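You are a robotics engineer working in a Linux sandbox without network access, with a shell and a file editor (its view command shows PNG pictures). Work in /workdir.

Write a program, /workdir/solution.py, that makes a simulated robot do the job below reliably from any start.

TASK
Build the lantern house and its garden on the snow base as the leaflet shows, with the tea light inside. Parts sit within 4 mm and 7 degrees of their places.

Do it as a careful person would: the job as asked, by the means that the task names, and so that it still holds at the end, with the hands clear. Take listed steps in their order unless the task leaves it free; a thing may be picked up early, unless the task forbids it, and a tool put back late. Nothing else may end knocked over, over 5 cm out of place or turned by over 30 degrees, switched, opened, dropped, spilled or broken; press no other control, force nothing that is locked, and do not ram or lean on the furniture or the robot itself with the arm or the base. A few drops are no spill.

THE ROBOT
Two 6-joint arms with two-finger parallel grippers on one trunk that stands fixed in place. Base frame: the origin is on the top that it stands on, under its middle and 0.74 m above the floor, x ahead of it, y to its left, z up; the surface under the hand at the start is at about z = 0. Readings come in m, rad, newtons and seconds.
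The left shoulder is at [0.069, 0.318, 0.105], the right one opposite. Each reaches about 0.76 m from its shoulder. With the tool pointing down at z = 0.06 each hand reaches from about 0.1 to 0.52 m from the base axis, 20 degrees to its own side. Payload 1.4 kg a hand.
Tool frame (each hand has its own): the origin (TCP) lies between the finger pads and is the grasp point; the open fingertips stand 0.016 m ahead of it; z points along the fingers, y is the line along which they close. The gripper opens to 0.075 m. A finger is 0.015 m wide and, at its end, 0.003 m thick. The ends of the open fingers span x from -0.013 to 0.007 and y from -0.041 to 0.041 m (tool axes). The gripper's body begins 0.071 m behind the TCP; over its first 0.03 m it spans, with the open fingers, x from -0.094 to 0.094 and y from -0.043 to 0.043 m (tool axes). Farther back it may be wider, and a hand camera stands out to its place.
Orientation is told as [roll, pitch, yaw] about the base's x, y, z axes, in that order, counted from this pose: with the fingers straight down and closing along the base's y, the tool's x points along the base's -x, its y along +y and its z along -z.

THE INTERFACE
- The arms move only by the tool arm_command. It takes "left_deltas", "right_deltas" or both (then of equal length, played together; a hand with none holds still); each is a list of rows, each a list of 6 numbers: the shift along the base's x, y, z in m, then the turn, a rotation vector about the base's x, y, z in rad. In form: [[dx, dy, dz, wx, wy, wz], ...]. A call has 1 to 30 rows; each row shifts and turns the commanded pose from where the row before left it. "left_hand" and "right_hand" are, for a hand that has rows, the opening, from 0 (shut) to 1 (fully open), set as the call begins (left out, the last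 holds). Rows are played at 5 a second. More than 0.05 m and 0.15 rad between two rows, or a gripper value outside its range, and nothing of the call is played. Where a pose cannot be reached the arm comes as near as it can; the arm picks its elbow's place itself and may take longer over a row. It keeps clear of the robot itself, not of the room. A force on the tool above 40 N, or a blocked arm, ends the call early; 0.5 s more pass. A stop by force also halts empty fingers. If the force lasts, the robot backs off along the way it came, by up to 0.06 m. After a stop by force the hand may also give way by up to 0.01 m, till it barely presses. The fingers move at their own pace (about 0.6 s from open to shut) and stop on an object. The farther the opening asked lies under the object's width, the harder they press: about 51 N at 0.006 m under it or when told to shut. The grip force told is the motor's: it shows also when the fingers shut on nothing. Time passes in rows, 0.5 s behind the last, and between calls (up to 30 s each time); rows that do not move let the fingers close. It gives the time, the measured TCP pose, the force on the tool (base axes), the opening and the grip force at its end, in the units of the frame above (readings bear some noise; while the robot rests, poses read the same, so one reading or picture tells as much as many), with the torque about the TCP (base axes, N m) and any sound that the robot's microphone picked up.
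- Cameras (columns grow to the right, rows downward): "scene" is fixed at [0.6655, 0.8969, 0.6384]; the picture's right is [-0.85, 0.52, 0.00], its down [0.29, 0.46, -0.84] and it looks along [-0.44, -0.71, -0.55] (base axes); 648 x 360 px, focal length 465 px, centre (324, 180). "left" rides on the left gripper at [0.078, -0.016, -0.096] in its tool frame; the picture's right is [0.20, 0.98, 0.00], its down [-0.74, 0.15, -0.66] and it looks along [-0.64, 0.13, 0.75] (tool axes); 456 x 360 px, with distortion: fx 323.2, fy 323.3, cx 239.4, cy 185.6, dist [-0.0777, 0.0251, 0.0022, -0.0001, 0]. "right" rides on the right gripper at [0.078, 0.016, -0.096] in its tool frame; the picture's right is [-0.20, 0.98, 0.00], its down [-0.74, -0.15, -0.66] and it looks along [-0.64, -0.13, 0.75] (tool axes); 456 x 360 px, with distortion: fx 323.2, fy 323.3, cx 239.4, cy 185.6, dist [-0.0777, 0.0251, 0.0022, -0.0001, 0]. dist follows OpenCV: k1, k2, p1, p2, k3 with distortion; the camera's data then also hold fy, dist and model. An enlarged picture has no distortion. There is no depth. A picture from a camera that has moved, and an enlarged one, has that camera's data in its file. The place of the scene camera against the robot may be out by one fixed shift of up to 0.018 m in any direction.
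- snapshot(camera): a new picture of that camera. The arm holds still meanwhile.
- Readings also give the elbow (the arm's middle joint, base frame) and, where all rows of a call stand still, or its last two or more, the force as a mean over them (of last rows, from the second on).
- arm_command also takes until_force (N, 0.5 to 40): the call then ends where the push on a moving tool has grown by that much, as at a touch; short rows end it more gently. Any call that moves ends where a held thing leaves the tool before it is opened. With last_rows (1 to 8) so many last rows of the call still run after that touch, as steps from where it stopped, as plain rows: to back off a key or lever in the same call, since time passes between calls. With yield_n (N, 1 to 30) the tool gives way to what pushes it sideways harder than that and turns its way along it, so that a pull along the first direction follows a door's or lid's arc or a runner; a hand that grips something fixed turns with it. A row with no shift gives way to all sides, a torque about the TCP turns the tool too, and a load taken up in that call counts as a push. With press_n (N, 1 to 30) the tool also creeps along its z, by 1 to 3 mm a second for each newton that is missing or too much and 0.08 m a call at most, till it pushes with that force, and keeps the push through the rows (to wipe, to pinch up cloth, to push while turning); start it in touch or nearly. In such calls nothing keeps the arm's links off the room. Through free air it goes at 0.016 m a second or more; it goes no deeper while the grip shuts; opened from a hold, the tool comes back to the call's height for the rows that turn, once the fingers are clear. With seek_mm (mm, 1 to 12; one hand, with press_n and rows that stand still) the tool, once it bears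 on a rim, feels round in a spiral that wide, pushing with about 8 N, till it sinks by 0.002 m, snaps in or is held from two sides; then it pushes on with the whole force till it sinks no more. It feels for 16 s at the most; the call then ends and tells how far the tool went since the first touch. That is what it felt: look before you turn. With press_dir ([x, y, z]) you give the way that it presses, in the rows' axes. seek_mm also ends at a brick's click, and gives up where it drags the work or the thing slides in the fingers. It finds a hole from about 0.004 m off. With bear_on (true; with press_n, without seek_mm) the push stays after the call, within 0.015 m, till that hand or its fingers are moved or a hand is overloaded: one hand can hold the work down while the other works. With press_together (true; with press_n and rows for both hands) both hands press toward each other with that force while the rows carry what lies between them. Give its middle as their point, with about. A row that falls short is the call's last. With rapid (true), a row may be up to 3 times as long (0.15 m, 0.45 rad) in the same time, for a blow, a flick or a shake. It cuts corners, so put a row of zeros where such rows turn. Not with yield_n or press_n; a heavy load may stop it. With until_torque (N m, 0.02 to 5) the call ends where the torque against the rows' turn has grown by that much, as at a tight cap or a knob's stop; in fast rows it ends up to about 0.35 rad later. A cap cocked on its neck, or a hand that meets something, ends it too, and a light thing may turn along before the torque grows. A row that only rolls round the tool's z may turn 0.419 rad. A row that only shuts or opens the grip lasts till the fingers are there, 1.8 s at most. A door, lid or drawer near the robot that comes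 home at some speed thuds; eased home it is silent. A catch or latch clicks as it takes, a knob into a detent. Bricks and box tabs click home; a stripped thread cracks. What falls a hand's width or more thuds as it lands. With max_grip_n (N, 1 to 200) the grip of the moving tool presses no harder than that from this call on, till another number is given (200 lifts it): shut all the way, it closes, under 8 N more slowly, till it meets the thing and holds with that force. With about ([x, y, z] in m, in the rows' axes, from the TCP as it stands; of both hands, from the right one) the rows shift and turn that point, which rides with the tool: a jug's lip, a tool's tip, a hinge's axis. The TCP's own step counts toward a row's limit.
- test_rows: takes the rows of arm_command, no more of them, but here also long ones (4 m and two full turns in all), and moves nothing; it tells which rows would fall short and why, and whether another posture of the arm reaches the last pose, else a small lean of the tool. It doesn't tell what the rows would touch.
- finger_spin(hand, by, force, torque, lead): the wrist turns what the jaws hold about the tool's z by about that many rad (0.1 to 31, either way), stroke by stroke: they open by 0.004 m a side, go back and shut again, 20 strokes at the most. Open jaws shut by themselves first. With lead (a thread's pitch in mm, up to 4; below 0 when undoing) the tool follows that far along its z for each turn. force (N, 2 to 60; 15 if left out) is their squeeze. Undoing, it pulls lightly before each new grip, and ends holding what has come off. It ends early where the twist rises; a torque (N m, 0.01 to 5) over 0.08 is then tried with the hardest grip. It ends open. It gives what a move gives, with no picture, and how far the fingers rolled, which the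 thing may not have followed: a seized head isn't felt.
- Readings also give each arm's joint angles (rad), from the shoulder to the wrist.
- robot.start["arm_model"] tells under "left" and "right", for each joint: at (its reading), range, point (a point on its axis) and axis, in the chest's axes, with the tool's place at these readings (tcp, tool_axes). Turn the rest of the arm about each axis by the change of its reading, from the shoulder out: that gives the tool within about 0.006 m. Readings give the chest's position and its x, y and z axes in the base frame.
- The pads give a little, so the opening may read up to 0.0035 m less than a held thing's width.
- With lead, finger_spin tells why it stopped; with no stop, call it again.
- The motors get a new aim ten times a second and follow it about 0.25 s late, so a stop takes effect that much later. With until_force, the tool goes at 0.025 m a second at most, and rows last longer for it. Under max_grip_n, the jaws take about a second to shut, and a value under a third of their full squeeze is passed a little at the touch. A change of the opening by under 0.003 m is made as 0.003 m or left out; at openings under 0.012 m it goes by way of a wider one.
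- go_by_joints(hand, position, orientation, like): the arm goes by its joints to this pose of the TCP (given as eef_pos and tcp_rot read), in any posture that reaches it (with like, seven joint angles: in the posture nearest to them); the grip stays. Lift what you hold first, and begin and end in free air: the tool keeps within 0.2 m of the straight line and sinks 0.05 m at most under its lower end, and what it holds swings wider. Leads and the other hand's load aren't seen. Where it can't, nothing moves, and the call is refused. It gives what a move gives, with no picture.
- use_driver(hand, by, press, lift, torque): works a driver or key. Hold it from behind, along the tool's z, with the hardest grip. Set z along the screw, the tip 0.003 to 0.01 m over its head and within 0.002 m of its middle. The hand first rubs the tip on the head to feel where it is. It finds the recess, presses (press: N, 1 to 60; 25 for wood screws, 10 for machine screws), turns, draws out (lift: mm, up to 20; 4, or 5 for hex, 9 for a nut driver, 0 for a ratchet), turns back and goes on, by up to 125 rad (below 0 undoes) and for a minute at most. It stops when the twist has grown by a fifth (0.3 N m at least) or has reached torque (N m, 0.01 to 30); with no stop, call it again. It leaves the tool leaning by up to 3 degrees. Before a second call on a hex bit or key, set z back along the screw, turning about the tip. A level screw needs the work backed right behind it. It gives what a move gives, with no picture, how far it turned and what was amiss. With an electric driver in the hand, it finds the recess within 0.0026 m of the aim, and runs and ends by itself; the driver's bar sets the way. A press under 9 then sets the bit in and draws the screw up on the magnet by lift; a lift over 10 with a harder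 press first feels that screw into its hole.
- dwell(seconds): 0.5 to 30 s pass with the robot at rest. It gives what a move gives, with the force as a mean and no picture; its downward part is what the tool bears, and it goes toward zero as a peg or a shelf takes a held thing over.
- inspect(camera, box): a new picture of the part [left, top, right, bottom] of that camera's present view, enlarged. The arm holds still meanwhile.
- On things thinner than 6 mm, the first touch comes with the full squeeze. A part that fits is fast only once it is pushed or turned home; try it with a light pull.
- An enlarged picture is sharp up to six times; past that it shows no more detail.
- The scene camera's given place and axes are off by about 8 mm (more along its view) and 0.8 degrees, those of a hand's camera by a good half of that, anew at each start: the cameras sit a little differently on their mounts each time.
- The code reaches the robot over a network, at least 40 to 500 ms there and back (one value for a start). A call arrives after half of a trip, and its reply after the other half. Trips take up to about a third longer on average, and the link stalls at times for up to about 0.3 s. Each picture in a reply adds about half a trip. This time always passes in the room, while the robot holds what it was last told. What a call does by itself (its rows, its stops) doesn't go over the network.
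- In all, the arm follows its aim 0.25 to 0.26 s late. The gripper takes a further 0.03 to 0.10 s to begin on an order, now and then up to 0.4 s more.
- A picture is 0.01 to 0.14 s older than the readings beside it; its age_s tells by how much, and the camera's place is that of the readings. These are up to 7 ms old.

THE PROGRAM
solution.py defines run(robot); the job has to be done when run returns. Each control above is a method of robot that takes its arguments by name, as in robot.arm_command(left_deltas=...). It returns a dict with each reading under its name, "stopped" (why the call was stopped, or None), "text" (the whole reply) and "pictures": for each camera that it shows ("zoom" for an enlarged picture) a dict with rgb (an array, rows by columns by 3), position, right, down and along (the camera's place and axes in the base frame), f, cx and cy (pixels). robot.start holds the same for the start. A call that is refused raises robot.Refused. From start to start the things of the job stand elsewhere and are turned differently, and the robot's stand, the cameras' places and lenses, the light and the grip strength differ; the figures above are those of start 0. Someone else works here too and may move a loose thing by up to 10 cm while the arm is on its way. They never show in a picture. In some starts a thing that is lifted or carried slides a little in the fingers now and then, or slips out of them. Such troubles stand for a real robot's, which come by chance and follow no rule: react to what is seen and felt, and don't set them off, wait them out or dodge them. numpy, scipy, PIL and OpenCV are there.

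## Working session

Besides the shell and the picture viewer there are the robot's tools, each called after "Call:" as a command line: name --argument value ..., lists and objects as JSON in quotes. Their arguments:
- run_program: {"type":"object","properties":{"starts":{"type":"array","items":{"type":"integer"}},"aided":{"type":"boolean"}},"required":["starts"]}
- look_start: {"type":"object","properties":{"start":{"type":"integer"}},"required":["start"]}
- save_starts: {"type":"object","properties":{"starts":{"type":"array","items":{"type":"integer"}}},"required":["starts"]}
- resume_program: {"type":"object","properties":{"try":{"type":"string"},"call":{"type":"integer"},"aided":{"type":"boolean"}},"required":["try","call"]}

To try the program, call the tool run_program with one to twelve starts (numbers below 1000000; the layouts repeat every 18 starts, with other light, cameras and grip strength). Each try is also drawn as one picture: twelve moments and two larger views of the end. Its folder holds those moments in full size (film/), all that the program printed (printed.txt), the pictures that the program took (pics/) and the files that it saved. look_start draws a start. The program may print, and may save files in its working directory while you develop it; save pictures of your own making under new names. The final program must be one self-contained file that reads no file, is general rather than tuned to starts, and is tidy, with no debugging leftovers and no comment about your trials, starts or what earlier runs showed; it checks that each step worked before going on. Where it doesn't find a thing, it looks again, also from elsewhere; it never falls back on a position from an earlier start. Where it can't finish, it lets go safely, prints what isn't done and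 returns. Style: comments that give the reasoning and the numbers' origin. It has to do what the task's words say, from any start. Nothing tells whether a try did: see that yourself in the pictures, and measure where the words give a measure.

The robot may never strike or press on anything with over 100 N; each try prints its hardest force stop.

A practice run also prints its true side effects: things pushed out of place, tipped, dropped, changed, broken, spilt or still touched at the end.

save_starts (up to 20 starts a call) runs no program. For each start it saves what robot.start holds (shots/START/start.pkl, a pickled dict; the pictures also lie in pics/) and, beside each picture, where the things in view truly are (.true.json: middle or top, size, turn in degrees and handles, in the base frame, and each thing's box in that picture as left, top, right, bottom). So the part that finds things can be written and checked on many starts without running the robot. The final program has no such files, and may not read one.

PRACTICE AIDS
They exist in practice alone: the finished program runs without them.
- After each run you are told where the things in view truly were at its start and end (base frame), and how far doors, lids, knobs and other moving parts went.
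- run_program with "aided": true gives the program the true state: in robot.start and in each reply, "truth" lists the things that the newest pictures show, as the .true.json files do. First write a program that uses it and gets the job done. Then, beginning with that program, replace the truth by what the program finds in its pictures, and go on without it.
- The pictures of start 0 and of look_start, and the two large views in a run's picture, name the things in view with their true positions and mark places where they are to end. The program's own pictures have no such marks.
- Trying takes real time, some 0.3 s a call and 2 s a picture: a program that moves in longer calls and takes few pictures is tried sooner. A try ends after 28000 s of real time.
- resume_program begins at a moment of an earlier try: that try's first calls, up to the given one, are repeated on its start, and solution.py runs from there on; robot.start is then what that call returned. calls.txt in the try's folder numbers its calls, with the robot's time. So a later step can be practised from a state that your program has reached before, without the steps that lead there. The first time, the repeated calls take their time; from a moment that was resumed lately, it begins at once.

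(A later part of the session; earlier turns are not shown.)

```bash
cd /workdir; cat src/d_kit.py src/d_tool.py
```

```text
# ---------------------------------------------------------------- the kit
# Sizes are in mm, measured by fitting each shape to close pictures of the part; the places are the leaflet's.
# A part's origin is the middle of its foot. The base's x runs to the right and its y away from the garden path.

BASE_TOP, TAB, PEG_DEPTH = 20, 9.5, 10
WELL, WELL_RADIUS, WELL_DEPTH = (-5, 15), 19.7, 7
SLOTS = {"left wall": (-47.5, 15, 90), "right wall": (37.5, 15, 90), "red gable": (-5, -27, 0),
         "white gable": (-5, 57, 0), "fence": (-78, -66, 0)}
HOLES = {"star": (-98, -18), "small tree": (95, 50), "tall tree": (-98, 45), "snowman": (92, -40)}
RACK_SLOTS = {"white gable": 105, "red gable": 50, "right wall": -5, "left wall": -60, "fence": -115}
BLOCK_TOP = 16
STAR_HOLE = (35, 0)


def spot(x, y, z, yaw=0):
    return standing(x * MM, y * MM, z * MM, yaw * DEG)


def cut(x, y, length, width, top, paint):
    """The rim of a rectangular opening in a top face."""
    return Mark([(u, v, top) for u, v in rectangle(x - length / 2, x + length / 2, y - width / 2, y + width / 2)[::-1]], EZ, paint)


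def bore(x, y, radius, top, paint):
    return Mark([(u, v, top) for u, v in arc(radius, x, y, 360, 20, 18)], EZ, paint)


def ball(radius, z):
    return turned(arc(radius, 0, z, -80, 80, 17))


def peg(top):
    return turned([(3, 0), (4, 1), (4, top)], WOOD)


def plate(right_half, paint, *windows):
    """A plate on its tab. Heights count from the shoulder; the windows are printed on both faces."""
    pieces = [Solid(mirrored([(x, z + TAB) for x, z in right_half]), 5, paint),
              Solid(mirrored([(23.7, 0), (24.9, 1.2), (24.9, TAB + 1)]), 4.6, BIRCH)]
    for x0, x1, z0, z1 in windows:
        for s in (1, -1):
            pieces.append(Mark([(s * x, -s * 2.5, z + TAB) for x, z in rectangle(x0, x1, z0, z1)[::-1]], -s * EY, paint))
    return pieces


def base_body():
    slots = [cut(x, y, *((5.4, 50.4) if yaw else (50.4, 5.4)), BASE_TOP, WHITE) for x, y, yaw in SLOTS.values()]
    holes = [bore(x, y, 4.25, BASE_TOP, WHITE) for x, y in HOLES.values()]
    path = cut(-5, -57.5, 28, 51, BASE_TOP, WHITE)
    slab = Solid(rectangle(-130, 130, 2.5, BASE_TOP), 170)  # it stands on low feet
    return Body(slab, bore(*WELL, WELL_RADIUS, BASE_TOP, WHITE), path, *slots, *holes)


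def fence_body():
    pickets = [p for x in (30, 15, 0) for p in ((x + 4, 8), (x + 4, 30.5), (x, 35), (x - 4, 30.5), (x - 4, 8))]
    return Body(*plate([(36, 0), (36, 8)] + pickets[:-2], WOOD), Solid(rectangle(-36, 36, 18.5 + TAB, 24.3 + TAB), 4, WOOD))


def roof_body():
    """The ridge runs along x."""
    slopes = Solid([(0, 57.6), (57.5, 0), (60, 2.6), (0, 62.6), (-60, 2.6), (-57.5, 0)], 110, SLATE, spot(0, 0, 0, 90))
    return Body(slopes, Solid(rectangle(-55, 55, 59, 79), 18), bore(0, 0, 4.3, 79, WHITE))


def star_body():
    points = [arc((18, 7.9)[k % 2], 0, 95, 90 + 36 * k, 0, 1)[0] for k in range(10)]
    return Body(peg(89), Solid(points, 9, GOLD))


def snowman_body():
    """He looks along -y."""
    nose = turned([(2.2, 12), (0.3, 22)], ORANGE, spot(0, 0, 54.1) @ turn(0, np.pi / 2))
    return Body(peg(11), ball(18, 27.8), ball(13, 54.1), rod(11.4, 42.6, 45.7, BLUE),
                turned([(3, 66), (3, 74.5), (1.5, 76)], WOOD), nose)


# Points of the snowman's nose, eyes and buttons, and their paints.
FACE = np.array([(0, -y, 54.1) for y in range(14, 20)]
                + [(4.7, -12, 58.5), (-4.7, -12, 58.5), (0, -16.7, 20), (0, -18.6, 27), (0, -17.6, 33.8)]) * MM
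FACE_PAINTS = np.array([ORANGE] * 6 + [BLACK] * 5)


def leaflet_body():
    """The board leans back from y = -96 at its foot to y = 96 at its top."""
    return Body(Solid([(-96.5, 2), (-93, 0), (96.5, 263), (93, 265)], 420, WHITE, turn(2, np.pi / 2)))


class Seat:
    """A place for a part on a host (None for the table). A tab or peg sinks into it by `depth`; with none, the part is
    only laid there. It comes down off the place by `aside` (the host's axes), clear of its neighbours."""

    def __init__(self, host, on_host, depth=0, aside=(0, 0, 0)):
        self.host, self.on_host, self.depth, self.own_aside = host, on_host, depth * MM, np.array(aside) * MM

    @property
    def pose(self):
        return self.on_host if self.host is None else self.host.pose @ self.on_host

    @property
    def aside(self):
        return self.pose[:3, :3] @ self.own_aside


class Thing:
    """Something on the table. Its pose is kept against its `host`: the thing or the arm that bears it, if any."""

    def __init__(self, name, body, turns=1, rests=(0,), grips=(), guises=None):
        self.name, self.body, self.grips = name, body, grips
        self.squeeze = 15 if name == "tea light" else 40  # newtons; its shell is thin plastic, and all else is wood
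        self.printed = name == "leaflet" or name in SLOTS
        self.turns, self.guises = (turn(2, np.arange(n) * 2 * np.pi / n) for n in (turns, guises or turns))
        self.has_face = len(self.turns) < len(self.guises)
        self.rests = np.array([shift(z=-apply(T, body.edges[:, 0])[:, 2].min(initial=0)) @ T for T in turn(0, np.array(rests) * DEG)])
        self.host, self.on_host, self.lost = None, None, False
        self.home, self.spares, self.target = None, [], None   # its seat in the leaflet, others that fit it, the next one

    @property
    def pose(self):
        return self.on_host if self.host is None else self.host.pose @ self.on_host

    @pose.setter
    def pose(self, T):
        self.on_host = T if self.host is None else inv(self.host.pose) @ T

    @property
    def root(self):
        return self.host.root if isinstance(self.host, Thing) else self

    @property
    def placed(self):
        """Whether it has a pose at all, be it only the one where it was last seen."""
        return self.root.on_host is not None

    @property
    def found(self):
        return self.placed and not self.root.lost

    @property
    def at_home(self):
        return self.host is self.home.host and norm(self.miss(self.home)[:3]) < 0.01

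    def put(self, host, T):
        self.host, self.lost = host, False
        self.pose = T

    def level(self):
        """Lay a board flat on the table again, after looks that have placed it against one arm's posture."""
        self.pose = standing(*place_of(self.pose)[:2], 0, yaw_of(self.pose))

    def lose(self):
        self.put(None, self.pose)
        self.lost = True

    def miss(self, seat):
        """The step from the thing's place on the seat to where its middle is, for the best of its like turns."""
        middle = shift(z=self.body.middle[2])
        steps = step_between(np.eye(4), inv(seat.pose @ self.turns @ middle) @ self.pose @ middle)
        return steps[norm(steps[:, 3:]).argmin()] * [1, 1, 1, 1, 1, len(self.turns) < ROUND]


ROUND = 24                                               # a round part is tried at so many turns about its axis


def grip(z, width, price=0.0, x=0, tips=8, turn_by=0):
    """The fingers close on a point (x, z) of the part, along its y unless turned, and reach `tips` beyond it."""
    return spot(x, 0, z, turn_by), width * MM, tips * MM, price


def kit():
    """The things by name, the parts in the leaflet's order.

    turns: in how many turns about its axis a part is the same. guises: in how many its outline alone is.
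    rests: the tilts (degrees) at which it can rest.
    """
    gable = [(45, 0), (45, 65), (0, 110)]
    wall = Body(*plate([(39, 0), (39, 62.5)], RED, (4.9, 31.4, 20.5, 48.8), (-31.4, -4.9, 20.5, 48.8)))
    tea_light = Body(turned([(18, 0), (19, 1), (19, 18.3), (18, 20)]), turned([(2.8, 20), (4.5, 26), (3.2, 32), (0.5, 38)], AMBER))
    small_tree = [(16.5, 20), (16.5, 23), (9.9, 38.3), (13.1, 38.3), (5.9, 55.4), (8.5, 55.4), (1.1, 75)]
    tall_tree = [(22, 20), (22, 25), (13.3, 50), (17.5, 50), (7.85, 78), (11.3, 78), (1, 110)]
    tab_grip = grip(1.5, 49.8, 2, tips=2.5, turn_by=90)        # for a plate that lies flat
    wall_grips = [grip(52, 5), tab_grip]
    gable_grips = [grip(95, 5), grip(78, 5, 0.2), grip(62, 5, 0.5, 25), tab_grip]
    things = [
        Thing("base", base_body(), guises=2),
        Thing("leaflet", leaflet_body()),
        Thing("rack", Body(block(110, 270, BLOCK_TOP, BEECH), *(cut(0, y, 50.4, 5.4, BLOCK_TOP, BEECH) for y in RACK_SLOTS.values()))),
        Thing("garden block", Body(block(115, 210, BLOCK_TOP, BEECH))),
        Thing("tea light", tea_light, ROUND, (0, 90), [grip(16, 38, tips=5)]),
        Thing("left wall", wall, 2, (0, 90), wall_grips),
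        Thing("right wall", wall, 2, (0, 90), wall_grips),
        Thing("red gable", Body(*plate(gable, RED, (-15.2, 15.2, 0.5, 47.5), (-13.2, 13.2, 55.7, 84))), 2, (0, 90), gable_grips),
        Thing("white gable", Body(*plate(gable, WHITE, (-15.2, 15.2, 33.7, 66))), 2, (0, 90), gable_grips),
        Thing("roof", roof_body(), 2, (0,), [grip(72, 18)]),
        Thing("chimney", Body(peg(11.5), rod(8.5, 11.5, 39, ORANGE), rod(10.4, 39, 42.5)), ROUND, (0, 86, 180),
              [grip(40.5, 20.8), grip(17, 17, 3, tips=5), grip(5, 8, 3, tips=4)]),
        # A tree is held by its widest rim. Higher up, the fingertips may wedge on the cone below and press it down.
        # One that lies in a tight corner can be fetched out by its peg.
        Thing("tall tree", Body(peg(20), turned(tall_tree, DARK_GREEN)), ROUND, (0, 100),
              [grip(23, 44, tips=5), grip(50, 35, 5, tips=4), grip(9, 8, 2, tips=6)]),
        Thing("small tree", Body(peg(20), turned(small_tree, LIGHT_GREEN)), ROUND, (0, 102),
              [grip(22, 33, tips=5), grip(38.5, 26.2, 6, tips=3), grip(9, 8, 2, tips=6)]),
        Thing("star", star_body(), 2, (0, 90), [grip(95, 9), grip(60, 8, 1), grip(45, 8, 1.5, tips=4, turn_by=90)]),
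        Thing("snowman", snowman_body(), 1, (0, 102), [grip(27.8, 36, tips=7), grip(54.1, 26, 1.5, tips=5)], guises=ROUND),
        Thing("fence", fence_body(), 2, (0, 90), [grip(32, 5), grip(32, 5, 0.5, 15), grip(32, 5, 1, 28), tab_grip]),
        Thing("hat", Body(turned([(13.5, 0), (13.5, 3), (9.5, 3), (9.5, 18)], BLACK)), ROUND, (0, 105, 180),
              [grip(14, 19, tips=7), grip(1.5, 27, 5, tips=4)]),
    ]
    things = {thing.name: thing for thing in things}
    base, holes = things["base"], []
    for name, (x, y, yaw) in SLOTS.items():
        thing, outward = things[name], {"red gable": -8, "white gable": 8}.get(name, 0)
        thing.home = Seat(base, spot(x, y, BASE_TOP - TAB, yaw), TAB, (0, outward, 0))
        thing.host, thing.on_host = things["rack"], spot(0, RACK_SLOTS[name], BLOCK_TOP - TAB)
        thing.spares = [Seat(thing.host, spot(0, y, BLOCK_TOP - TAB), TAB) for y in RACK_SLOTS.values()]
    for name, (x, y) in HOLES.items():
        things[name].home = Seat(base, spot(x, y, BASE_TOP - PEG_DEPTH), PEG_DEPTH)
        holes.append(things[name].home)
    for name in (*HOLES, "chimney"):
        things[name].spares = [Seat(base, hole.on_host, PEG_DEPTH) for hole in holes]
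    # The gripper is just as wide as the way past the star, so the fence goes in leaning away by half its slot's play.
    things["fence"].home.on_host = things["fence"].home.on_host @ turn(0, 2.5 * DEG)
    things["tea light"].home = Seat(base, spot(*WELL, BASE_TOP - WELL_DEPTH), WELL_DEPTH)
    things["roof"].home = Seat(base, spot(*WELL, 73, 90))
    things["chimney"].home = Seat(things["roof"], spot(0, 0, 67.5), 11.5)
    things["hat"].home = Seat(things["snowman"], spot(0, 0, 67), 9)
    things["star"].host, things["star"].on_host = things["garden block"], spot(*STAR_HOLE, BLOCK_TOP - PEG_DEPTH)
    return things


# ---------------------------------------------------------------- the gripper and the links
# A finger (mm, tool frame), measured in side views of the gripper. One edge runs straight along x = 6; the columns
# give z, the x of the slanted edge and the thickness.

FINGER = np.array([(16, -5.3, 2.6), (0, -19.5, 5.4), (-9.6, -29, 7.2), (-30, -49, 14.8), (-40, -60, 20),
                   (-58, -93, 28), (-70, -93, 30)]) * MM
FINGER_EDGE = 6 * MM
FINGERTIP = np.array([-1.5, 0, 16]) * MM                 # the middle of the pads, drawn out to the tips' level


def finger_balls():
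    """Balls (x, y, z, radius) that fill the finger at +y when it is shut."""
    balls = []
    for z in np.array([14.5, 9, 2, -6, -15, -25, -36, -48, -60]) * MM:
        radius = np.interp(-z, -FINGER[:, 0], FINGER[:, 2]) / 2
        far = np.interp(radius / 2 - z, -FINGER[:, 0], FINGER[:, 1])
        count = int(np.ceil((FINGER_EDGE - far - 2 * radius) / max(0.006, 1.3 * radius))) + 1
        balls += [(x, radius, z, radius) for x in np.linspace(far + radius, FINGER_EDGE - radius, count)]
    return np.array(balls)


FINGER_BALLS = finger_balls()
# The fingers' carriages reach across the gap between them, from 62 mm behind the TCP on.
PALM_BALLS = np.array([(x, y, -0.074, 0.012) for x in np.linspace(-0.083, -0.007, 6) for y in np.linspace(-0.033, 0.033, 5)]
                      + [(0.004, y, -0.067, 0.007) for y in np.linspace(-0.024, 0.024, 9)]
                      + [(-0.044, 0, z, 0.032) for z in (-0.112, -0.14, -0.17)] + [(-0.083, 0, -0.1, 0.018)])
LINK_BALLS = (np.array([(0, 0, z, 0.045) for z in np.linspace(0.05, UPPER_ARM, 5)]),
              np.array([(x, 0, 0.06, 0.045) for x in np.linspace(0.03, FOREARM[0], 6)]),
              np.array([(0, 0, 0.035, 0.04), (0.045, 0, 0, 0.04), (0.045, 0, 0.035, 0.035)]))
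LINK_COUNT = sum(map(len, LINK_BALLS))


def tool_balls(hand, gap):
    """Balls that fill the gripper with its fingers `gap` apart, and the camera on its stalk."""
    finger = FINGER_BALLS + [0, gap / 2, 0, 0]
    stalk = np.linspace([-0.01, 0, -0.12, 0.008], [0.065, -0.014 * SIDE[hand], -0.11, 0.008], 7)
    camera = [(0.084, -0.018 * SIDE[hand], -0.108, 0.019)]
    return np.vstack([finger, finger * [1, -1, 1, 1], PALM_BALLS, stalk, camera])


def finger_lines(gap):
    """The edges of both fingers that the hand's own camera sees against the table."""
    z, far, thickness = FINGER[:4].T
    outer = np.stack([0 * z + FINGER_EDGE, gap / 2 + thickness, z], 1)[::-1]
    inner = np.stack([far, 0 * z + gap / 2, z], 1)
    tip = [(FINGER_EDGE, gap / 2, z[0])]
    marks = []
    for s in (1, -1):
        marks.append(Mark((np.vstack([outer, tip]) * [1, s, 1] / MM)[::s], EX, BLACK, closed=False))
        marks.append(Mark((np.vstack([tip, inner]) * [1, s, 1] / MM)[::s], -s * EY, BLACK, closed=False))
    return Body(*marks)


def gripper_lumps(gap):
    """Corners of convex lumps that together cover what the camera sees of its own gripper."""
    rings = [[(x, gap / 2 + y, z) for x in (FINGER_EDGE, far) for y in (0, thickness)] for z, far, thickness in FINGER]
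    lumps = [np.array(a + b) * [1, s, 1] for a, b in zip(rings, rings[1:]) for s in (1, -1)]
    return lumps + [np.stack(combinations([-0.094, 0.006], [-0.046, 0.046], [-0.062, -0.08]), 1)]
```

```bash
cd /workdir; cat src/e_vision.py
```

```text
# ---------------------------------------------------------------- pictures

FAINT_EDGE = 0.03                                        # change of colour a pixel, against the colour, of a faint edge
SHADE = np.float32([1, -0.04, 0.07])
EDGE_BIAS = 0.4 * MM                                     # chamfers and shade move an outline by this much
EDGE_NOISE = 1.0                                         # pixels; generous, as neighbouring edge points err alike


def likeness(tones, paint, upward=0.0):
    """How well (0 to 1) each tone agrees with a paint, or with its own row of paints.

    The less a face points upward, the darker it may be; shade is warm, as it is lit by the oak top.
    """
    paint = np.asarray(paint, np.float32)
    miss = tones - paint[..., :3]
    shade = np.clip(-miss[..., 0], 0, 1 - 0.7 * np.float32(upward))
    miss = (miss + shade[..., None] * SHADE) / paint[..., [3, 4, 4]]
    return np.exp(-dot(miss, miss) / 4)


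def sample(image, pixels, outside=None):
    """The image's values at pixels (... x 2) that need not be whole."""
    flat = np.reshape(pixels, (-1, 2))
    grid = np.zeros((len(flat) // 512 + 1, 512, 2), np.float32)
    grid.reshape(-1, 2)[:len(flat)] = flat
    values = cv2.remap(image, grid, None, cv2.INTER_LINEAR, borderValue=outside or 0,
                       borderMode=cv2.BORDER_REPLICATE if outside is None else cv2.BORDER_CONSTANT)
    return values.reshape((-1,) + image.shape[2:])[:len(flat)].reshape(np.shape(pixels)[:-1] + image.shape[2:])


class Lens:
    def __init__(self, data):
        self.focal = np.array([data["f"], data.get("fy") or data["f"]])
        self.centre = np.array([data["cx"], data["cy"]])
        self.distortion = np.zeros(5) if data.get("dist") is None else np.array(data["dist"])
        self.size = np.array(np.shape(data["rgb"])[1::-1])

    def bend(self, xy):
        k1, k2, p1, p2, _ = self.distortion
        x, y = xy[..., 0], xy[..., 1]
        r2 = x * x + y * y
        grow = 1 + k1 * r2 + k2 * r2 * r2
        return np.stack([x * grow + 2 * p1 * x * y + p2 * (r2 + 2 * x * x), y * grow + p1 * (r2 + 2 * y * y) + 2 * p2 * x * y], -1)

    def pixels(self, seen):
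        """Pixels of points given in the camera's frame."""
        return self.bend(np.clip(seen[..., :2] / np.maximum(seen[..., 2:], MM), -3, 3)) * self.focal + self.centre

    def rays(self, pixels):
        xy = bent = (pixels - self.centre) / self.focal
        for _ in range(3):
            xy = xy + bent - self.bend(xy)
        return np.insert(xy, 2, 1, -1)

    def cover(self, lumps, grow):
        """A mask of the convex lumps with these corners (camera frame), grown by some pixels."""
        mask = np.zeros(self.size[::-1], np.uint8)
        for corners in lumps:
            corners = corners[corners[:, 2] > 0.01]
            if len(corners):
                cv2.fillConvexPoly(mask, cv2.convexHull(np.round(self.pixels(corners)).astype(np.int32)), 1)
        return cv2.dilate(mask, np.ones((2 * grow + 1,) * 2, np.uint8)).astype(np.float32)


class Picture:
    """`pose` is the camera's; `blind` marks the pixels of the own gripper and `known` those that need no explaining."""

    def __init__(self, data, pose):
        self.lens, self.pose = Lens(data), pose
        self.rgb = np.asarray(data["rgb"], np.float32)
        self.blind = np.zeros(self.rgb.shape[:2], np.float32)
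        self.scale_to(self.white())
        self.table = likeness(self.tones, OAK, 1)
        self.known = self.table.copy()

    def scale_to(self, white):
        logs = np.log(self.rgb / white + 0.06).astype(np.float32)
        self.tones = np.dstack([logs.mean(-1), logs[..., 0] - logs[..., 1], logs[..., 2] - logs[..., 1]])

    def balance(self, points):
        """Glare on the oak misleads; where these points of a white top are in view, the lighter ones tell white better."""
        pixels = self.pixels(points)
        pixels = pixels[self.shows(pixels)]
        tones = sample(self.tones, pixels)
        pixels = pixels[(norm(tones[:, 1:]) < 0.2) & (tones[:, 0] > -0.9)]
        if len(pixels) > 10:
            self.scale_to(np.percentile(sample(self.rgb, pixels), 80, 0))

    def white(self):
        """Exposure and colour cast change from picture to picture; the oak top, or else the lightest spot, tells them."""
        colours = self.rgb[::3, ::3].reshape(-1, 3) + 1
        red, blue = np.log(colours[:, 0] / colours[:, 1]), np.log(colours[:, 2] / colours[:, 1])
        oak = (np.abs(red - blue - 0.55) < 0.2) & (np.abs(red - 0.17) < 0.12) & (colours[:, 1] > 40)
        return np.median(colours[oak], 0) / [0.63, 0.52, 0.39] if oak.mean() > 0.03 else np.percentile(colours, 97, 0)

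    def pixels(self, points):
        return self.lens.pixels((points - place_of(self.pose)) @ self.pose[:3, :3])

    def on_level(self, pixels, height):
        """Where the rays through these pixels reach the given height."""
        ray = self.lens.rays(pixels) @ self.pose[:3, :3].T
        return place_of(self.pose) + ray * ((height - self.pose[2, 3]) / np.minimum(ray[..., 2], -0.05))[..., None]

    def shows(self, pixels):
        return sample(self.blind, pixels, outside=1) < 0.01

    def explain(self, lumps, paints=None):
        """Mark the pixels that these convex lumps cover as known, so that a search is not drawn to them.

        With paints, pixels of other colours stay unexplained: they belong to something in front."""
        at = np.nonzero(self.lens.cover([apply(inv(self.pose), lump) for lump in lumps], 2))
        like = 1 if paints is None else 2 * np.max([likeness(self.tones[at], paint) for paint in paints], 0)
        self.known[at] = np.maximum(self.known[at], np.minimum(like, 1))

    def news(self, pixels, paints):
        """How much these pixels speak for something of these paints that is not yet known."""
        return likeness(sample(self.tones, pixels), paints) * (1 - sample(self.known, pixels, outside=1))


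# ---------------------------------------------------------------- fitting a body's edges into pictures

def outward(rows, eye):
    """The direction across each edge, square to the line of sight, that leads out of the body."""
    point, direction, _, _, out = rows.transpose(1, 0, 2)
    across = unit(np.cross(direction, point - eye))
    return across * np.where(dot(across, out) < 0, -1, 1)[:, None]


class Outline:
    """The edges of a body that a picture should show, and where along each one's normal the picture has an edge."""

    def __init__(self, picture, body, T, obstacles, reach, marks=True):
        eye = place_of(inv(T) @ picture.pose)
        point, _, face_a, face_b, _ = body.edges.transpose(1, 0, 2)
        front_a, front_b = (dot(eye - point, face) > 0 for face in (face_a, face_b))
        crease = front_a & front_b & (dot(face_a, face_b) < 0.5)
        k = np.nonzero(((front_a != front_b) | crease) & (face_b.any(1) | marks))[0]
        k = k[picture.shows(picture.pixels(apply(T, point[k])))]
        lifted = apply(T, point[k] + 0.7 * MM * unit(face_a[k] + face_b[k]))
        k = k[~hidden(place_of(picture.pose), lifted, [(body, T, 0), *obstacles])]
        rows = carried(T, body.edges[k])
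        out = outward(rows, place_of(picture.pose))
        a_within = np.where(crease[k], dot(rows[:, 2] - rows[:, 3], out) < 0, front_a[k])
        self.picture, self.points, self.paints, self.creases = picture, point[k], body.edge_paint[k], crease[k]
        self.upward = np.where(a_within[:, None], rows[:, 2:4, 2], rows[:, 3:1:-1, 2])
        self.pixels, self.normals = picture.pixels(rows[:, 0]), unit((out @ picture.pose[:3, :3])[:, :2])
        self.targets, self.plain = self.find(reach)

    def find(self, reach):
        """The likeliest edge within `reach` pixels of each point, and how plain it is (0 to 1)."""
        steps = np.arange(-2 * reach - 6, 2 * reach + 7) / 2
        pixels = self.pixels[:, None] + steps[:, None] * self.normals[:, None]
        sideways = self.normals[:, None, ::-1] * [1, -1]
        colours = sum(sample(self.picture.rgb, pixels + s * sideways) for s in (-1, 0, 1)) / 3
        smooth = colours[:, :-2] + 2 * colours[:, 1:-1] + colours[:, 2:]
        slope = norm(smooth[:, 2:] - smooth[:, :-2])[:, 3:-3] / 4
        middle, before, after = slope[:, 1:-1], slope[:, :-2], slope[:, 2:]
        contrast = middle / (norm(colours[:, :-12] + colours[:, 12:]) / 2 + 30)
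        tones, seen = sample(self.picture.tones, pixels), self.picture.shows(pixels)
        inner, outer = (likeness(tones, self.paints[:, None], self.upward[:, n, None]) for n in (0, 1))
        inner, outer = np.maximum(inner[:, :-12], inner[:, 2:-10]), outer[:, 12:]
        plain = contrast ** 2 / (contrast ** 2 + FAINT_EDGE ** 2) * (0.1 + 0.9 * inner)
        plain *= (middle >= before) & (middle > after) & seen[:, 2:-10] & seen[:, 10:-2]
        beyond = np.where(self.creases[:, None], 0.2 + outer, 1 - 0.6 * outer)
        best = (plain * beyond * contrast ** 0.3 * np.exp(-(steps[6:-6] / reach) ** 2)).argmax(1)
        at = np.arange(len(best)), best
        peak = np.clip((after - before)[at] / np.maximum(2 * middle - before - after, 1e-6)[at] / 4, -0.25, 0.25)
        return self.pixels + (steps[6:-6][best] + peak)[:, None] * self.normals, plain[at]

    def linearise(self, T, frame):
        """How each edge's miss (pixels) changes with a small step of the pose T in `frame`, and the miss itself."""
        points = apply(T, self.points)
        seen = apply(inv(self.picture.pose), points)
        pull = np.c_[self.normals, -dot(self.normals, seen[:, :2]) / seen[:, 2]] * self.picture.lens.focal[0] / seen[:, 2:]
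        pull = pull @ (inv(self.picture.pose) @ frame)[:3, :3]
        return np.c_[pull, np.cross(apply(inv(frame), points), pull)], dot(self.targets - self.picture.pixels(points), self.normals)


class Fit:
    """A pose fitted to edges: of the `expected` edge points, a number (`count`) or share (`support`) were met."""

    def __init__(self, body, T, pictures, doubt, frame=None, reaches=(6, 4, 3, 2, 2), obstacles=(), start=None, zoom=1):
        """T is the pose expected, to within `doubt`: three shifts and three turns about the axes of `frame`.

        Edges are sought within ever fewer pixels, `zoom` times as many at first. Marks lie too close together for that."""
        prior = np.diag(np.asarray(doubt, float) ** -2)
        self.frame = frame = pose(p=apply(T, body.middle[None])[0]) if frame is None else frame
        self.pose = T if start is None else start
        for reach, factor in zip(reaches, np.geomspace(zoom, 1, len(reaches))):
            marks, reach = reach <= 6 or not body.solids, round(reach * factor)
            self.outlines = [Outline(picture, body, self.pose, obstacles, reach, marks) for picture in pictures]
            plain = np.concatenate([o.plain for o in self.outlines])
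            for scale in reach * np.array([0.6, 0.35, 0.25, 0.25]):
                A, miss = (np.concatenate(x) for x in zip(*(o.linearise(self.pose, frame) for o in self.outlines)))
                weight = plain / (1 + (miss / scale) ** 2) ** 2 / EDGE_NOISE ** 2
                self.information = (A.T * weight) @ A
                step = np.linalg.solve(self.information + prior, (A.T * weight) @ miss - prior @ step_in(frame, T, self.pose))
                self.pose = moved(self.pose, step, frame)
        slack = np.maximum(1, EDGE_BIAS * norm(A[:, :3]))
        met = ((plain > 0.3) & (np.abs(miss) < slack))[~np.concatenate([o.creases for o in self.outlines])]
        self.expected, self.count, self.support = len(met), met.sum(), met.sum() / (len(met) + 5)
        self.spread = np.linalg.inv(self.information + prior)

    def merit(self):
        return self.count * self.support


# ---------------------------------------------------------------- searching pictures for a body

def agreement(pictures, body, poses, depth):
    """For each pose, how far the pictures show the body's paints up to `depth` inside its outline and not outside."""
    total, weight = np.zeros(len(poses)), np.zeros(len(poses))
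    point, _, face_a, face_b, _ = body.sketch.transpose(1, 0, 2)
    depths = depth * (0.618 * np.arange(len(point)) % 1)
    for picture in pictures:
        seen = inv(picture.pose) @ poses
        middle = apply(seen, body.middle[None])[:, 0]
        bound = picture.lens.size / 2 + picture.lens.focal * body.radius / np.maximum(middle[:, 2:], 0.05) / 2
        near = np.nonzero((np.abs(picture.lens.pixels(middle) - picture.lens.size / 2) < bound).all(1))[0]
        eye = place_of(inv(seen[near]))
        front_a, front_b = (eye @ face.T > dot(point, face) for face in (face_a, face_b))
        k, j = np.nonzero(front_a != front_b)
        out = outward(body.sketch[j], eye[k]) * (depths[j] + 1.5 * norm(point[j] - eye[k]) / picture.lens.focal[0])[:, None]
        R, p = seen[near, :3, :3][k], seen[near, :3, 3][k]
        inner, outer = (picture.lens.pixels(np.einsum("nij,nj->ni", R, point[j] + s * out) + p) for s in (-1, 1))
        share = picture.shows(inner) / np.bincount(k)[k]
        value = picture.news(inner, body.sketch_paint[j]) * (1 - 0.95 * picture.news(outer, body.sketch_paint[j]))
        total[near] += np.bincount(k, share * value, len(near))
        weight[near] += np.bincount(k, share, len(near))
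    return total / (weight + 0.5)


def guesses(pictures, body, rests, count):
    """Resting poses that lay a random point of the body's skin on a random pixel of that paint."""
    poses = []
    paints, which = np.unique(body.skin_paint, axis=0, return_inverse=True)
    for n, paint in enumerate(paints):
        pixels = [np.stack(combinations(*(np.arange(1, size, 2) for size in p.lens.size)), 1) for p in pictures]
        odds = [p.news(at, paint) ** 3 * p.shows(at) for p, at in zip(pictures, pixels)]
        for picture, at, chance in zip(pictures, pixels, odds):
            share = int(count / len(paints) * np.sqrt(chance.sum()) / (sum(np.sqrt(x.sum()) for x in odds) + 1))
            if share:
                T = turn(2, RANDOM.uniform(0, 2 * np.pi, share)) @ RANDOM.choice(rests, share)
                point = apply(T, RANDOM.choice(body.skin[which == n, :1], share))[:, 0]
                ground = picture.on_level(RANDOM.choice(at, share, p=chance / chance.sum()), point[:, 2])
                poses.append(pose(p=(ground - point) * LEVEL) @ T)
    return np.vstack(poses + [np.zeros((0, 4, 4))])


def refine(pictures, thing, poses, possible, loose=0.0, keep=4):
    """The best few distinct poses, with their agreement, after shaking the guesses about less and less.

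    They stay on their level unless `loose` (rad) allows for cameras that point otherwise than thought.
    """
    body = thing.body
    marks = body.middle + body.radius * np.eye(3)
    for size, count in ((0.3, 48), (0.2, 32), (0.13, 20), (0.08, 12), (0.05, 8), (0.03, 6), (0.015, keep)):
        poses = poses[possible(poses)]
        value = agreement(pictures, body, poses, max(size, 0.1) * body.radius)
        order = np.argsort(-value)[:1000]
        places, best = apply(poses, marks), []
        while len(order) and len(best) < count:
            best.append(order[0])
            twins = apply(poses[order[0]] @ thing.guises, marks)
            order = order[norm(places[order, None] - twins).max(2).min(1) > 0.5 * body.radius]
        poses, value = poses[best], value[best]
        if count == keep or not len(poses):
            return poses, value
        poses = np.repeat(poses, 900 // count, 0)
        shake = RANDOM.normal(size=(len(poses), 6)) * size * RANDOM.uniform(0.1, 1, (len(poses), 1))
        shake[::900 // count] = 0
        shake *= [body.radius, body.radius, 5 * loose * body.radius, 5 * loose, 5 * loose, 1]
        poses = stepped(poses @ pose(p=body.middle), shake) @ pose(p=-body.middle)
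```

```bash
cd /workdir; cat src/f_arm.py src/g_plan.py
```

```text
# ---------------------------------------------------------------- an arm as it truly stands
# The motors read each joint a few degrees off, shoulder and elbow sag with reach, and the camera sits a little off
# its mount. These fourteen errors are fitted to pictures of the fingers and of the base.

USUAL_ERRORS = np.r_[np.zeros(6), 0.04, 0.03, np.zeros(6)]
ERROR_SPREAD = np.r_[[2.2 * DEG] * 6, 0.015, 0.015, [4 * MM] * 3, [0.4 * DEG] * 3]
PLAY = np.r_[[0.6 * MM] * 3, [0.15 * DEG] * 3]           # what such a fit leaves unexplained at the camera


def camera_pose(data):
    return pose(rot(rotvec(np.stack([data["right"], data["down"], data["along"]], 1))), data["position"])


def joint_errors(errors, q):
    """True joint angles less their readings."""
    elbow, wrist = (x[..., None] for x in hand_reach(q))
    return errors[:6] + (elbow + wrist) * errors[6] * np.eye(6)[1] + wrist * errors[7] * np.eye(6)[2]


class Sighting:
    """Where a camera saw the base from joint readings q or, without q, its own fingers."""

    def __init__(self, arm, picture, fit, q=None):
        self.arm, self.q, self.seen = arm, q, inv(picture.pose) @ fit.pose
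        play = np.diag(PLAY ** 2) * (0.01 if q is None else 1)
        spread = np.linalg.inv(fit.information + np.diag(ERROR_SPREAD[8:] ** -2) / 100) + play
        self.weight = np.linalg.inv(np.linalg.cholesky(spread))

    def miss(self, errors, base):
        mount = self.arm.nominal_mount @ stepped(np.eye(4), errors[8:])
        tool = base if self.q is None else forward(self.arm.hand, self.q + joint_errors(errors, self.q))
        return self.weight @ step_between(np.eye(4), inv(tool @ mount) @ base @ inv(self.seen))


def calibrate(arms, sightings, base):
    """Fit the arms' errors to the sightings. Gives the pose of the base, which lies flat on the table."""
    def misses(x):
        errors = {arm: USUAL_ERRORS + ERROR_SPREAD * e for arm, e in zip(arms, x[3:].reshape(len(arms), -1))}
        T = standing(x[0] / 100, x[1] / 100, 0, x[2] / 30)
        each = [s.miss(errors[s.arm], T) for s in sightings]
        return np.concatenate([x[3:]] + [miss / (1 + miss @ miss / 40) ** 0.25 for miss in each])

    first = np.r_[100 * base[:2, 3], 30 * yaw_of(base), *[(arm.errors - USUAL_ERRORS) / ERROR_SPREAD for arm in arms]]
    x = least_squares(misses, first, xtol=1e-4, ftol=1e-4).x
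    for arm, e in zip(arms, x[3:].reshape(len(arms), -1)):
        arm.errors = USUAL_ERRORS + ERROR_SPREAD * e
    return standing(x[0] / 100, x[1] / 100, 0, x[2] / 30)


def rocking(poses, point, angles):
    """The tool pose(s), rocked about one point of the tool by these angles (mrad) in ever other directions.

    Friction holds each joint up to 6 mrad short of its command. Rocking keeps all of them moving, and as it dies away
    it leaves them about in the middle of that band."""
    phases = 2.4 * np.arange(len(angles))
    turns = np.array(angles)[:, None] / 1000 * np.stack([np.cos(phases), np.sin(phases), 0.6 * np.cos(1.3 * phases)], 1)
    return stepped(poses @ pose(p=point), np.c_[0 * turns, turns]) @ pose(p=-point)


class Trouble(Exception):
    """A step did not work out."""


class Arm:
    """One arm. Poses and joint angles are the true ones, as far as they are known, unless they are called readings."""

    def __init__(self, robot, hand):
        self.robot, self.hand = robot, hand
        self.errors, self.doubt = USUAL_ERRORS, 0.025     # doubt: how far the hand may be from where it is thought
        self.load, self.load_width = None, 0
        self.refused = []                                 # postures that the robot found too near its own body
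        self.read(robot.start)
        self.command, self.trim = self.reading, np.zeros(6)
        self.lens = Lens(robot.start["pictures"][hand])
        self.nominal_mount = inv(self.reading) @ camera_pose(robot.start["pictures"][hand])

    def read(self, reply):
        R = Rotation.from_euler("xyz", reply[self.hand + "_tcp_rot"]).as_matrix()
        self.reading = pose(R, reply[self.hand + "_eef_pos"]) @ FINGERS_DOWN
        self.gap, self.force = reply[self.hand + "_finger_gap"], np.array(reply[self.hand + "_wrist_force"])

    def joints_at(self, reading):
        q = inverse(self.hand, reading)[0]
        return q + joint_errors(self.errors, q)

    def readings_of(self, q):
        return q - joint_errors(self.errors, q - joint_errors(self.errors, q))

    @property
    def q(self):
        return self.joints_at(self.reading)

    @property
    def pose(self):
        return forward(self.hand, self.q)

    @property
    def mount(self):
        return self.nominal_mount @ stepped(np.eye(4), self.errors[8:])

    def reach(self, T):
        """Joint angles for tool poses, and how far they stay from their ends, be it truly or as read."""
        q, room = inverse(self.hand, T)
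        return q, np.minimum(room, joint_room(self.readings_of(q)))

    def send(self, commands, **options):
        """Play the commanded poses, which are readings. The robot takes rows to four decimals, so each row makes up for
        the rounding of the one before."""
        rows, passed = [], []
        for goal in commands:
            for command in line(self.command, goal, 0.045, 0.14):
                rows.append(step_between(self.command, command).round(4).tolist())
                self.command = stepped(self.command, rows[-1])
                passed.append(command)
        for first in range(0, len(rows), 30):
            reply = self.robot.arm_command(**{self.hand + "_deltas": rows[first:first + 30]}, **options)
            self.read(reply)
            short = re.search(r"out of reach.*\(row (\d+): ([^;)]*)", reply["text"])
            if short and "body" in short[2]:
                self.refused.append(self.joints_at(passed[first + int(short[1]) - 1]))
            if reply["stopped"] or "out of reach" in reply["text"]:
                self.command = self.reading
                raise Trouble(f"the {self.hand} arm stopped: {reply['stopped'] or 'a pose was out of reach'}")

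    def play(self, path, rest=1):
        """Go through the joint angles, one row for each, and stand still for `rest` rows."""
        self.trim = np.zeros(6)
        self.send(forward(self.hand, self.readings_of(np.array([*path] + [path[-1]] * rest))))

    def aim(self, T):
        """The reading(s) at which the tool has pose(s) T."""
        return forward(self.hand, self.readings_of(inverse(self.hand, T)[0]))

    def follow(self, poses, stride=0.008):
        """Move the tool straight to the first of the poses, and on through the others, one row for each."""
        commands = stepped(self.aim(np.array(poses)), self.trim)
        self.send([*line(self.command, commands[0], stride, 5 * stride), *commands[1:]])

    def settle(self, T, point, within):
        """Ask again, allowing for what is missing, till this point of the tool is where it should be. Gives the miss.

        The hand sags by 3 mm at most; with twice that, something is in its way."""
        for _ in range(4):
            self.follow(rocking(T, point, (18, 15, 12, 9, 6, 3, 0, 0)))
            miss = norm(apply(T, point[None]) - apply(self.pose, point[None]))[0]
            if not within < miss < 6 * MM:
                break
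            self.trim += 0.7 * step_between(self.reading, self.aim(T))
        return miss

    def downward(self, point):
        """How the command has to move, for each metre that it sinks, so that this point of the tool pushes straight down.

        The three big joints are equally stiff springs (80 N m a radian), and they give more readily one way than another."""
        levers = (apply(forward(self.hand, self.q + 1e-4 * np.eye(6)[:3]), point[None]) - apply(self.pose, point[None]))[:, 0]
        give = levers[:, 2] @ levers
        return -give / give[2]

    def set_gap(self, gap, rows=2, **options):
        self.send([self.command] * rows, **{self.hand + "_hand": float(np.clip(gap / FULL_GAP, 0, 1))}, **options)

    def blind(self, gap, lens):
        """The pixels that the gripper covers."""
        return lens.cover([apply(inv(self.mount), lump) for lump in gripper_lumps(gap)], round(lens.focal[0] / 160))

    def look(self, middle=None, radius=None):
        """A picture. If what lies within a radius about a place would fill less than half of it, that part enlarged."""
        size, half = self.lens.size, np.inf
        if radius:
            seen = apply(inv(self.pose @ self.mount), middle[None])[0]
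            half = max(self.lens.focal[1] * radius / seen[2], size[1] / 12)
        if half < size[1] / 3:
            centre = np.clip(self.lens.pixels(seen), half, size - half)
            box = np.r_[centre - half, centre + half].astype(int).tolist()
            shot = Shot(self, self.robot.inspect(camera=self.hand, box=box)["pictures"]["zoom"])
        else:
            shot = Shot(self, self.robot.snapshot(camera=self.hand)["pictures"][self.hand])
        self.reading = shot.reading
        return shot

    def cargo(self):
        return self.load and (self.load.body, self.load.on_host)

    def holds(self, width):
        """The pads give by up to 3.5 mm."""
        return max(width - 5 * MM, 0.7 * MM) < self.gap < width + 3 * MM

    def balls(self, q, gap, load=None):
        """Centres and radii of the balls of the links, then the gripper, then a load: (body, pose in the tool)."""
        in_tool = tool_balls(self.hand, gap)
        if load:
            skin = load[0].skin[::len(load[0].skin) // 250 + 1, 0]
            in_tool = np.vstack([in_tool, np.insert(apply(load[1], skin), 3, 0, 1)])
        groups = LINK_BALLS + (in_tool,)
        centres = [apply(T, balls[:, :3]) for T, balls in zip(link_frames(self.hand, q), groups)]
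        return np.concatenate(centres, -2), np.concatenate([balls[:, 3] for balls in groups])

    def lumps(self):
        centres, radii = self.balls(self.q, self.gap)
        cube = np.stack(combinations(*[[-0.8, 0.8]] * 3), 1)
        return list(centres[:LINK_COUNT, None] + radii[:LINK_COUNT, None, None] * cube)

    def as_obstacles(self, margin, q=None):
        centres, radii = self.balls(self.q if q is None else q, self.gap)
        return [(Balls(centres[k], radii[k]), np.eye(4), margin) for k in (slice(LINK_COUNT), slice(LINK_COUNT, None))]


class Shot(Picture):
    """A picture from a hand's camera."""

    def __init__(self, arm, data):
        super().__init__(data, None)
        self.arm, self.gap = arm, arm.gap
        self.reading = camera_pose(data) @ inv(arm.nominal_mount)
        self.locate()

    def locate(self):
        self.q = self.arm.joints_at(self.reading)
        self.pose = forward(self.arm.hand, self.q) @ self.arm.mount
        self.blind = self.arm.blind(self.gap, self.lens)

    def sight_fingers(self):
        """The camera may sit up to 9 mm off, which is more than a finger's thickness, so the fit starts from many places."""
        fingers, tool = finger_lines(self.gap), forward(self.arm.hand, self.q)
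        self.blind = 0 * self.blind
        starts = self.pose @ shift(*combinations(*[np.linspace(-7, 7, 5) * MM] * 2)) @ inv(self.pose) @ tool
        fits = [Fit(fingers, tool, [self], ERROR_SPREAD[8:], self.pose, (10, 8, 5, 3, 3), start=T) for T in starts]
        fit = max(fits, key=lambda fit: fit.count)
        return [Sighting(self.arm, self, fit)] if fit.support > 0.4 else []


# ---------------------------------------------------------------- keeping clear

CEILING = 0.125                                          # no loose thing is taller, so a hand above it is safe from moved ones
TRAVEL_GAP = 0.02
JOINT_LEVER = np.array([0.35, 0.4, 0.3, 0.2, 0.18, 0.1])  # about how far the hand moves with a radian of each joint
# The foot, shoulder and upper arm are as big as test_rows shows the robot to take them.
FOOT = Body(block(70, 204, 57), rod(43, 0, 105))
SHOULDER_RADIUS, UPPER_ARM_RADIUS = 0.047, 0.038
MAST = Body(rod(50, 0, 90), rod(42, 0, 700, at=spot(0, 0, 60) @ turn(1, -0.29)))
WALL = Body(block(2400, 400, 1200))
STAND = Body(block(420, 190, 50))
# The cameras cannot look behind the robot, where walls and shelves may stand; the arms stay out of there.
UNSEEN = [(WALL, spot(-430, 0, 0, 90), 0)] + [(WALL, spot(x, s * y, 0), 0) for s in (1, -1) for x, y in ((-1250, 630), (0, 960))]


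def foot_pose(hand):
    return pose(p=arm_foot(hand) * LEVEL)


def own_gaps(arm, q, centres, radii):
    """The least gap between the hand's balls and the arm's own foot, shoulder and upper arm."""
    hand, radii = centres[:, LINK_COUNT - 3:], radii[LINK_COUNT - 3:]
    upper = apply(inv(link_frames(arm.hand, q)[0]), hand)
    from_axis = upper - np.clip(upper[..., 2:], 0, UPPER_ARM) * EZ
    apart = np.minimum(norm(upper) - SHOULDER_RADIUS, norm(from_axis) - UPPER_ARM_RADIUS) - radii
    return np.minimum(clearance(hand, radii, [(FOOT, foot_pose(arm.hand), 0)]), apart.min(1))


def gaps(arm, q, obstacles, gap, load=None):
    """For each posture, the gaps to each of the obstacles, the arm itself and the table, and its lowest height.

    The robot keeps clear of itself by its readings. Mostly it lets the hand go 2 mm nearer than these shapes say, but at
    the fingertips it may want up to 10 mm more; so the margin grows with each posture that it has refused."""
    centres, radii = arm.balls(q, gap, load)
    low = (centres[..., 2] - radii)[:, 2:].min(1)         # the first two balls belong to the shoulder
    own = own_gaps(arm, q, centres, radii)
    near = own < 0.035
    if near.any():
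        readings = arm.readings_of(q[near])
        own[near] = np.minimum(own[near], own_gaps(arm, readings, *arm.balls(readings, gap)) + (2 - 4 * len(arm.refused[:3])) * MM)
    refused = [norm((q - each) * JOINT_LEVER) - 0.02 for each in arm.refused]
    return np.column_stack([clearances(centres, radii, obstacles), own, low + 5 * MM, *refused]), low


def dense(corners, spacing=0.006):
    """Postures close together on the straight lines between these."""
    lengths = np.r_[0, np.cumsum(norm(np.diff(corners, axis=0) * JOINT_LEVER))]
    at = np.linspace(0, lengths[-1], int(lengths[-1] / spacing) + 2)
    return np.stack([np.interp(at, lengths, joint) for joint in np.transpose(corners)], 1)


def paced(hand, path, strides=0.04):
    """Rows along a dense path that move the hand by `strides` at most, and less at its start and end."""
    T = forward(hand, path)
    steps = step_between(T[:-1], T[1:])
    lengths = np.maximum(norm(steps[:, :3]), 0.3 * norm(steps[:, 3:])) + 1e-9
    gone = np.cumsum(lengths)
    strides = np.minimum(strides, 0.008 + 0.5 * np.minimum(gone, gone[-1] - gone))
    rows = np.r_[0, np.cumsum(lengths / strides)]
    at = np.linspace(0, rows[-1], int(rows[-1]) + 2)[1:]
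    return np.stack([np.interp(at, rows, joint) for joint in path.T], 1)


def lifted(arm, q, count):
    """Postures above this one. The wrist cannot point straight down high up, so they also lean outward and draw in."""
    T = forward(arm.hand, q)
    out = unit((place_of(T) - arm_foot(arm.hand)) * LEVEL)
    rise, lean, draw = RANDOM.uniform([0.015, -0.3, -0.3], [0.2, 1, 1], (count, 3)).T
    lean, draw = (np.maximum(x, 0)[:, None] * rise[:, None] for x in (lean, draw))
    q, room = arm.reach(stepped(T, np.c_[rise[:, None] * EZ - draw * out, 5 * lean * np.cross(out, EZ)]))
    return q[room > 0.03]


def route(arm, start, goal, obstacles, gap, load=None):
    """Rows of joint angles from start to goal, or None.

    Away from both ends they keep a wide gap and stay high; where that finds no way, a smaller `share` of both will do."""
    ends = np.array([start, goal])
    end_poses, (end_gaps, end_lows) = forward(arm.hand, ends), gaps(arm, ends, obstacles, gap, load)
    end_gaps = np.minimum(end_gaps, np.maximum(end_gaps.min(1, keepdims=True), 4 * MM))[:, None]
    least_room = min(0.03, joint_room(ends).min() - 0.01)

    def leeway(q):
        """The gap at each posture, or -1 where it is too small or the hand too low."""
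        apart = step_between(end_poses[:, None], forward(arm.hand, q))
        turned_by = 0.05 * norm(apart[..., 3:])
        gain = 0.1 * share * (norm(apart[..., :3]) + turned_by)[..., None]
        needed = (np.minimum(end_gaps, share * end_gaps) - 2 * MM + gain).min(0)
        floor = (end_lows[:, None] - 0.012 + share * (1.2 * norm(apart[..., :2]) + turned_by)).min(0)
        have, low = gaps(arm, q, obstacles, gap, load)
        free = (have >= np.minimum(needed, TRAVEL_GAP)).all(1) & (low >= np.minimum(floor, CEILING)) & (joint_room(q) > least_room)
        return np.where(free, np.maximum(have.min(1), 0), -1)

    for spread, share in ((0.1, 0.85), (0.3, 0.7), (0.2, 0.55), (0.6, 0.55), (0.3, 0.4)):
        above = np.vstack([ends, lifted(arm, start, 50), lifted(arm, goal, 50)])
        a, b = RANDOM.choice(above, (2, 100))
        nodes = np.vstack([above[2:], a + RANDOM.random((100, 1)) * (b - a) + RANDOM.normal(0, spread, (100, 6))])
        nodes = np.vstack([ends, nodes[leeway(nodes) >= 0]])
        lengths, checked = cdist(nodes * JOINT_LEVER, nodes * JOINT_LEVER) + 0.01, np.zeros((len(nodes),) * 2, bool)
        for _ in range(120):
            following = dijkstra(lengths, indices=1, return_predecessors=True)[1]
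            chain = [0]
            while following[chain[-1]] >= 0:
                chain.append(following[chain[-1]])
            if chain[-1] != 1:
                break
            for i, j in zip(chain, chain[1:]):
                blocked = [] if checked[i, j] else leeway(dense(nodes[[i, j]], 0.012)) < 0
                if any(blocked):
                    lengths[i, j] = lengths[j, i] = np.inf
                    near = i if blocked.argmax() <= blocked[::-1].argmax() else j
                    lengths[near, ~checked[near]] *= 1.25     # other ways from beside an obstacle are likely to meet it too
                    lengths[:, near] = lengths[near]
                    break
                checked[i, j] = checked[j, i] = True
            else:
                path = dense(nodes[chain])
                return paced(arm.hand, path, np.clip(1.2 * leeway(path)[1:], 0.01, 0.04))


# ---------------------------------------------------------------- where to look from

def views(arm, points, obstacles, distances):
    """Free postures above the ceiling that look at some of the points, and which points each of them shows."""
    count = 60000
    azimuth, roll, tilt, distance, up, aside = RANDOM.uniform([0, 0, 0.1, distances[0], 0, -0.2],
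                                                              [2 * np.pi, 2 * np.pi, 1.15, distances[1], 0.35, 0.2], (count, 6)).T
    cameras = (pose(p=RANDOM.choice(points, count)) @ turn(2, azimuth) @ turn(1, np.pi - tilt) @ turn(2, roll)
               @ shift(z=-distance) @ turn(0, -up) @ turn(1, aside))
    q, room = arm.reach(cameras @ inv(arm.mount))
    q, cameras = q[room > 0.1][:800], cameras[room > 0.1][:800]
    have, low = gaps(arm, q, obstacles, arm.gap, arm.cargo())
    free = (have.min(1) > TRAVEL_GAP) & (low > CEILING + arm.doubt)
    q, seen = q[free], apply(inv(cameras[free]), points)
    margin = cv2.dilate(np.pad(arm.blind(arm.gap, arm.lens)[1:-1, 1:-1], 1, constant_values=1), np.ones((21, 21), np.uint8))
    return q, (sample(margin, arm.lens.pixels(seen), outside=1) < 0.01) & (norm(seen) < 1.5 * distances[1])


def viewpoints(arm, points, distances, obstacles, screens):
    """Such postures, which points each shows past the screens, and the lines from the points to the cameras."""
    q, shown = (x[:200] for x in views(arm, points, obstacles, distances))
    eyes = place_of(forward(arm.hand, q) @ arm.mount)
    covered = hidden(np.repeat(eyes, len(points), 0), np.tile(points, (len(eyes), 1)), [*screens, (MAST, np.eye(4), 0)])
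    return q, shown & ~covered.reshape(shown.shape), eyes - points.mean(0)
```

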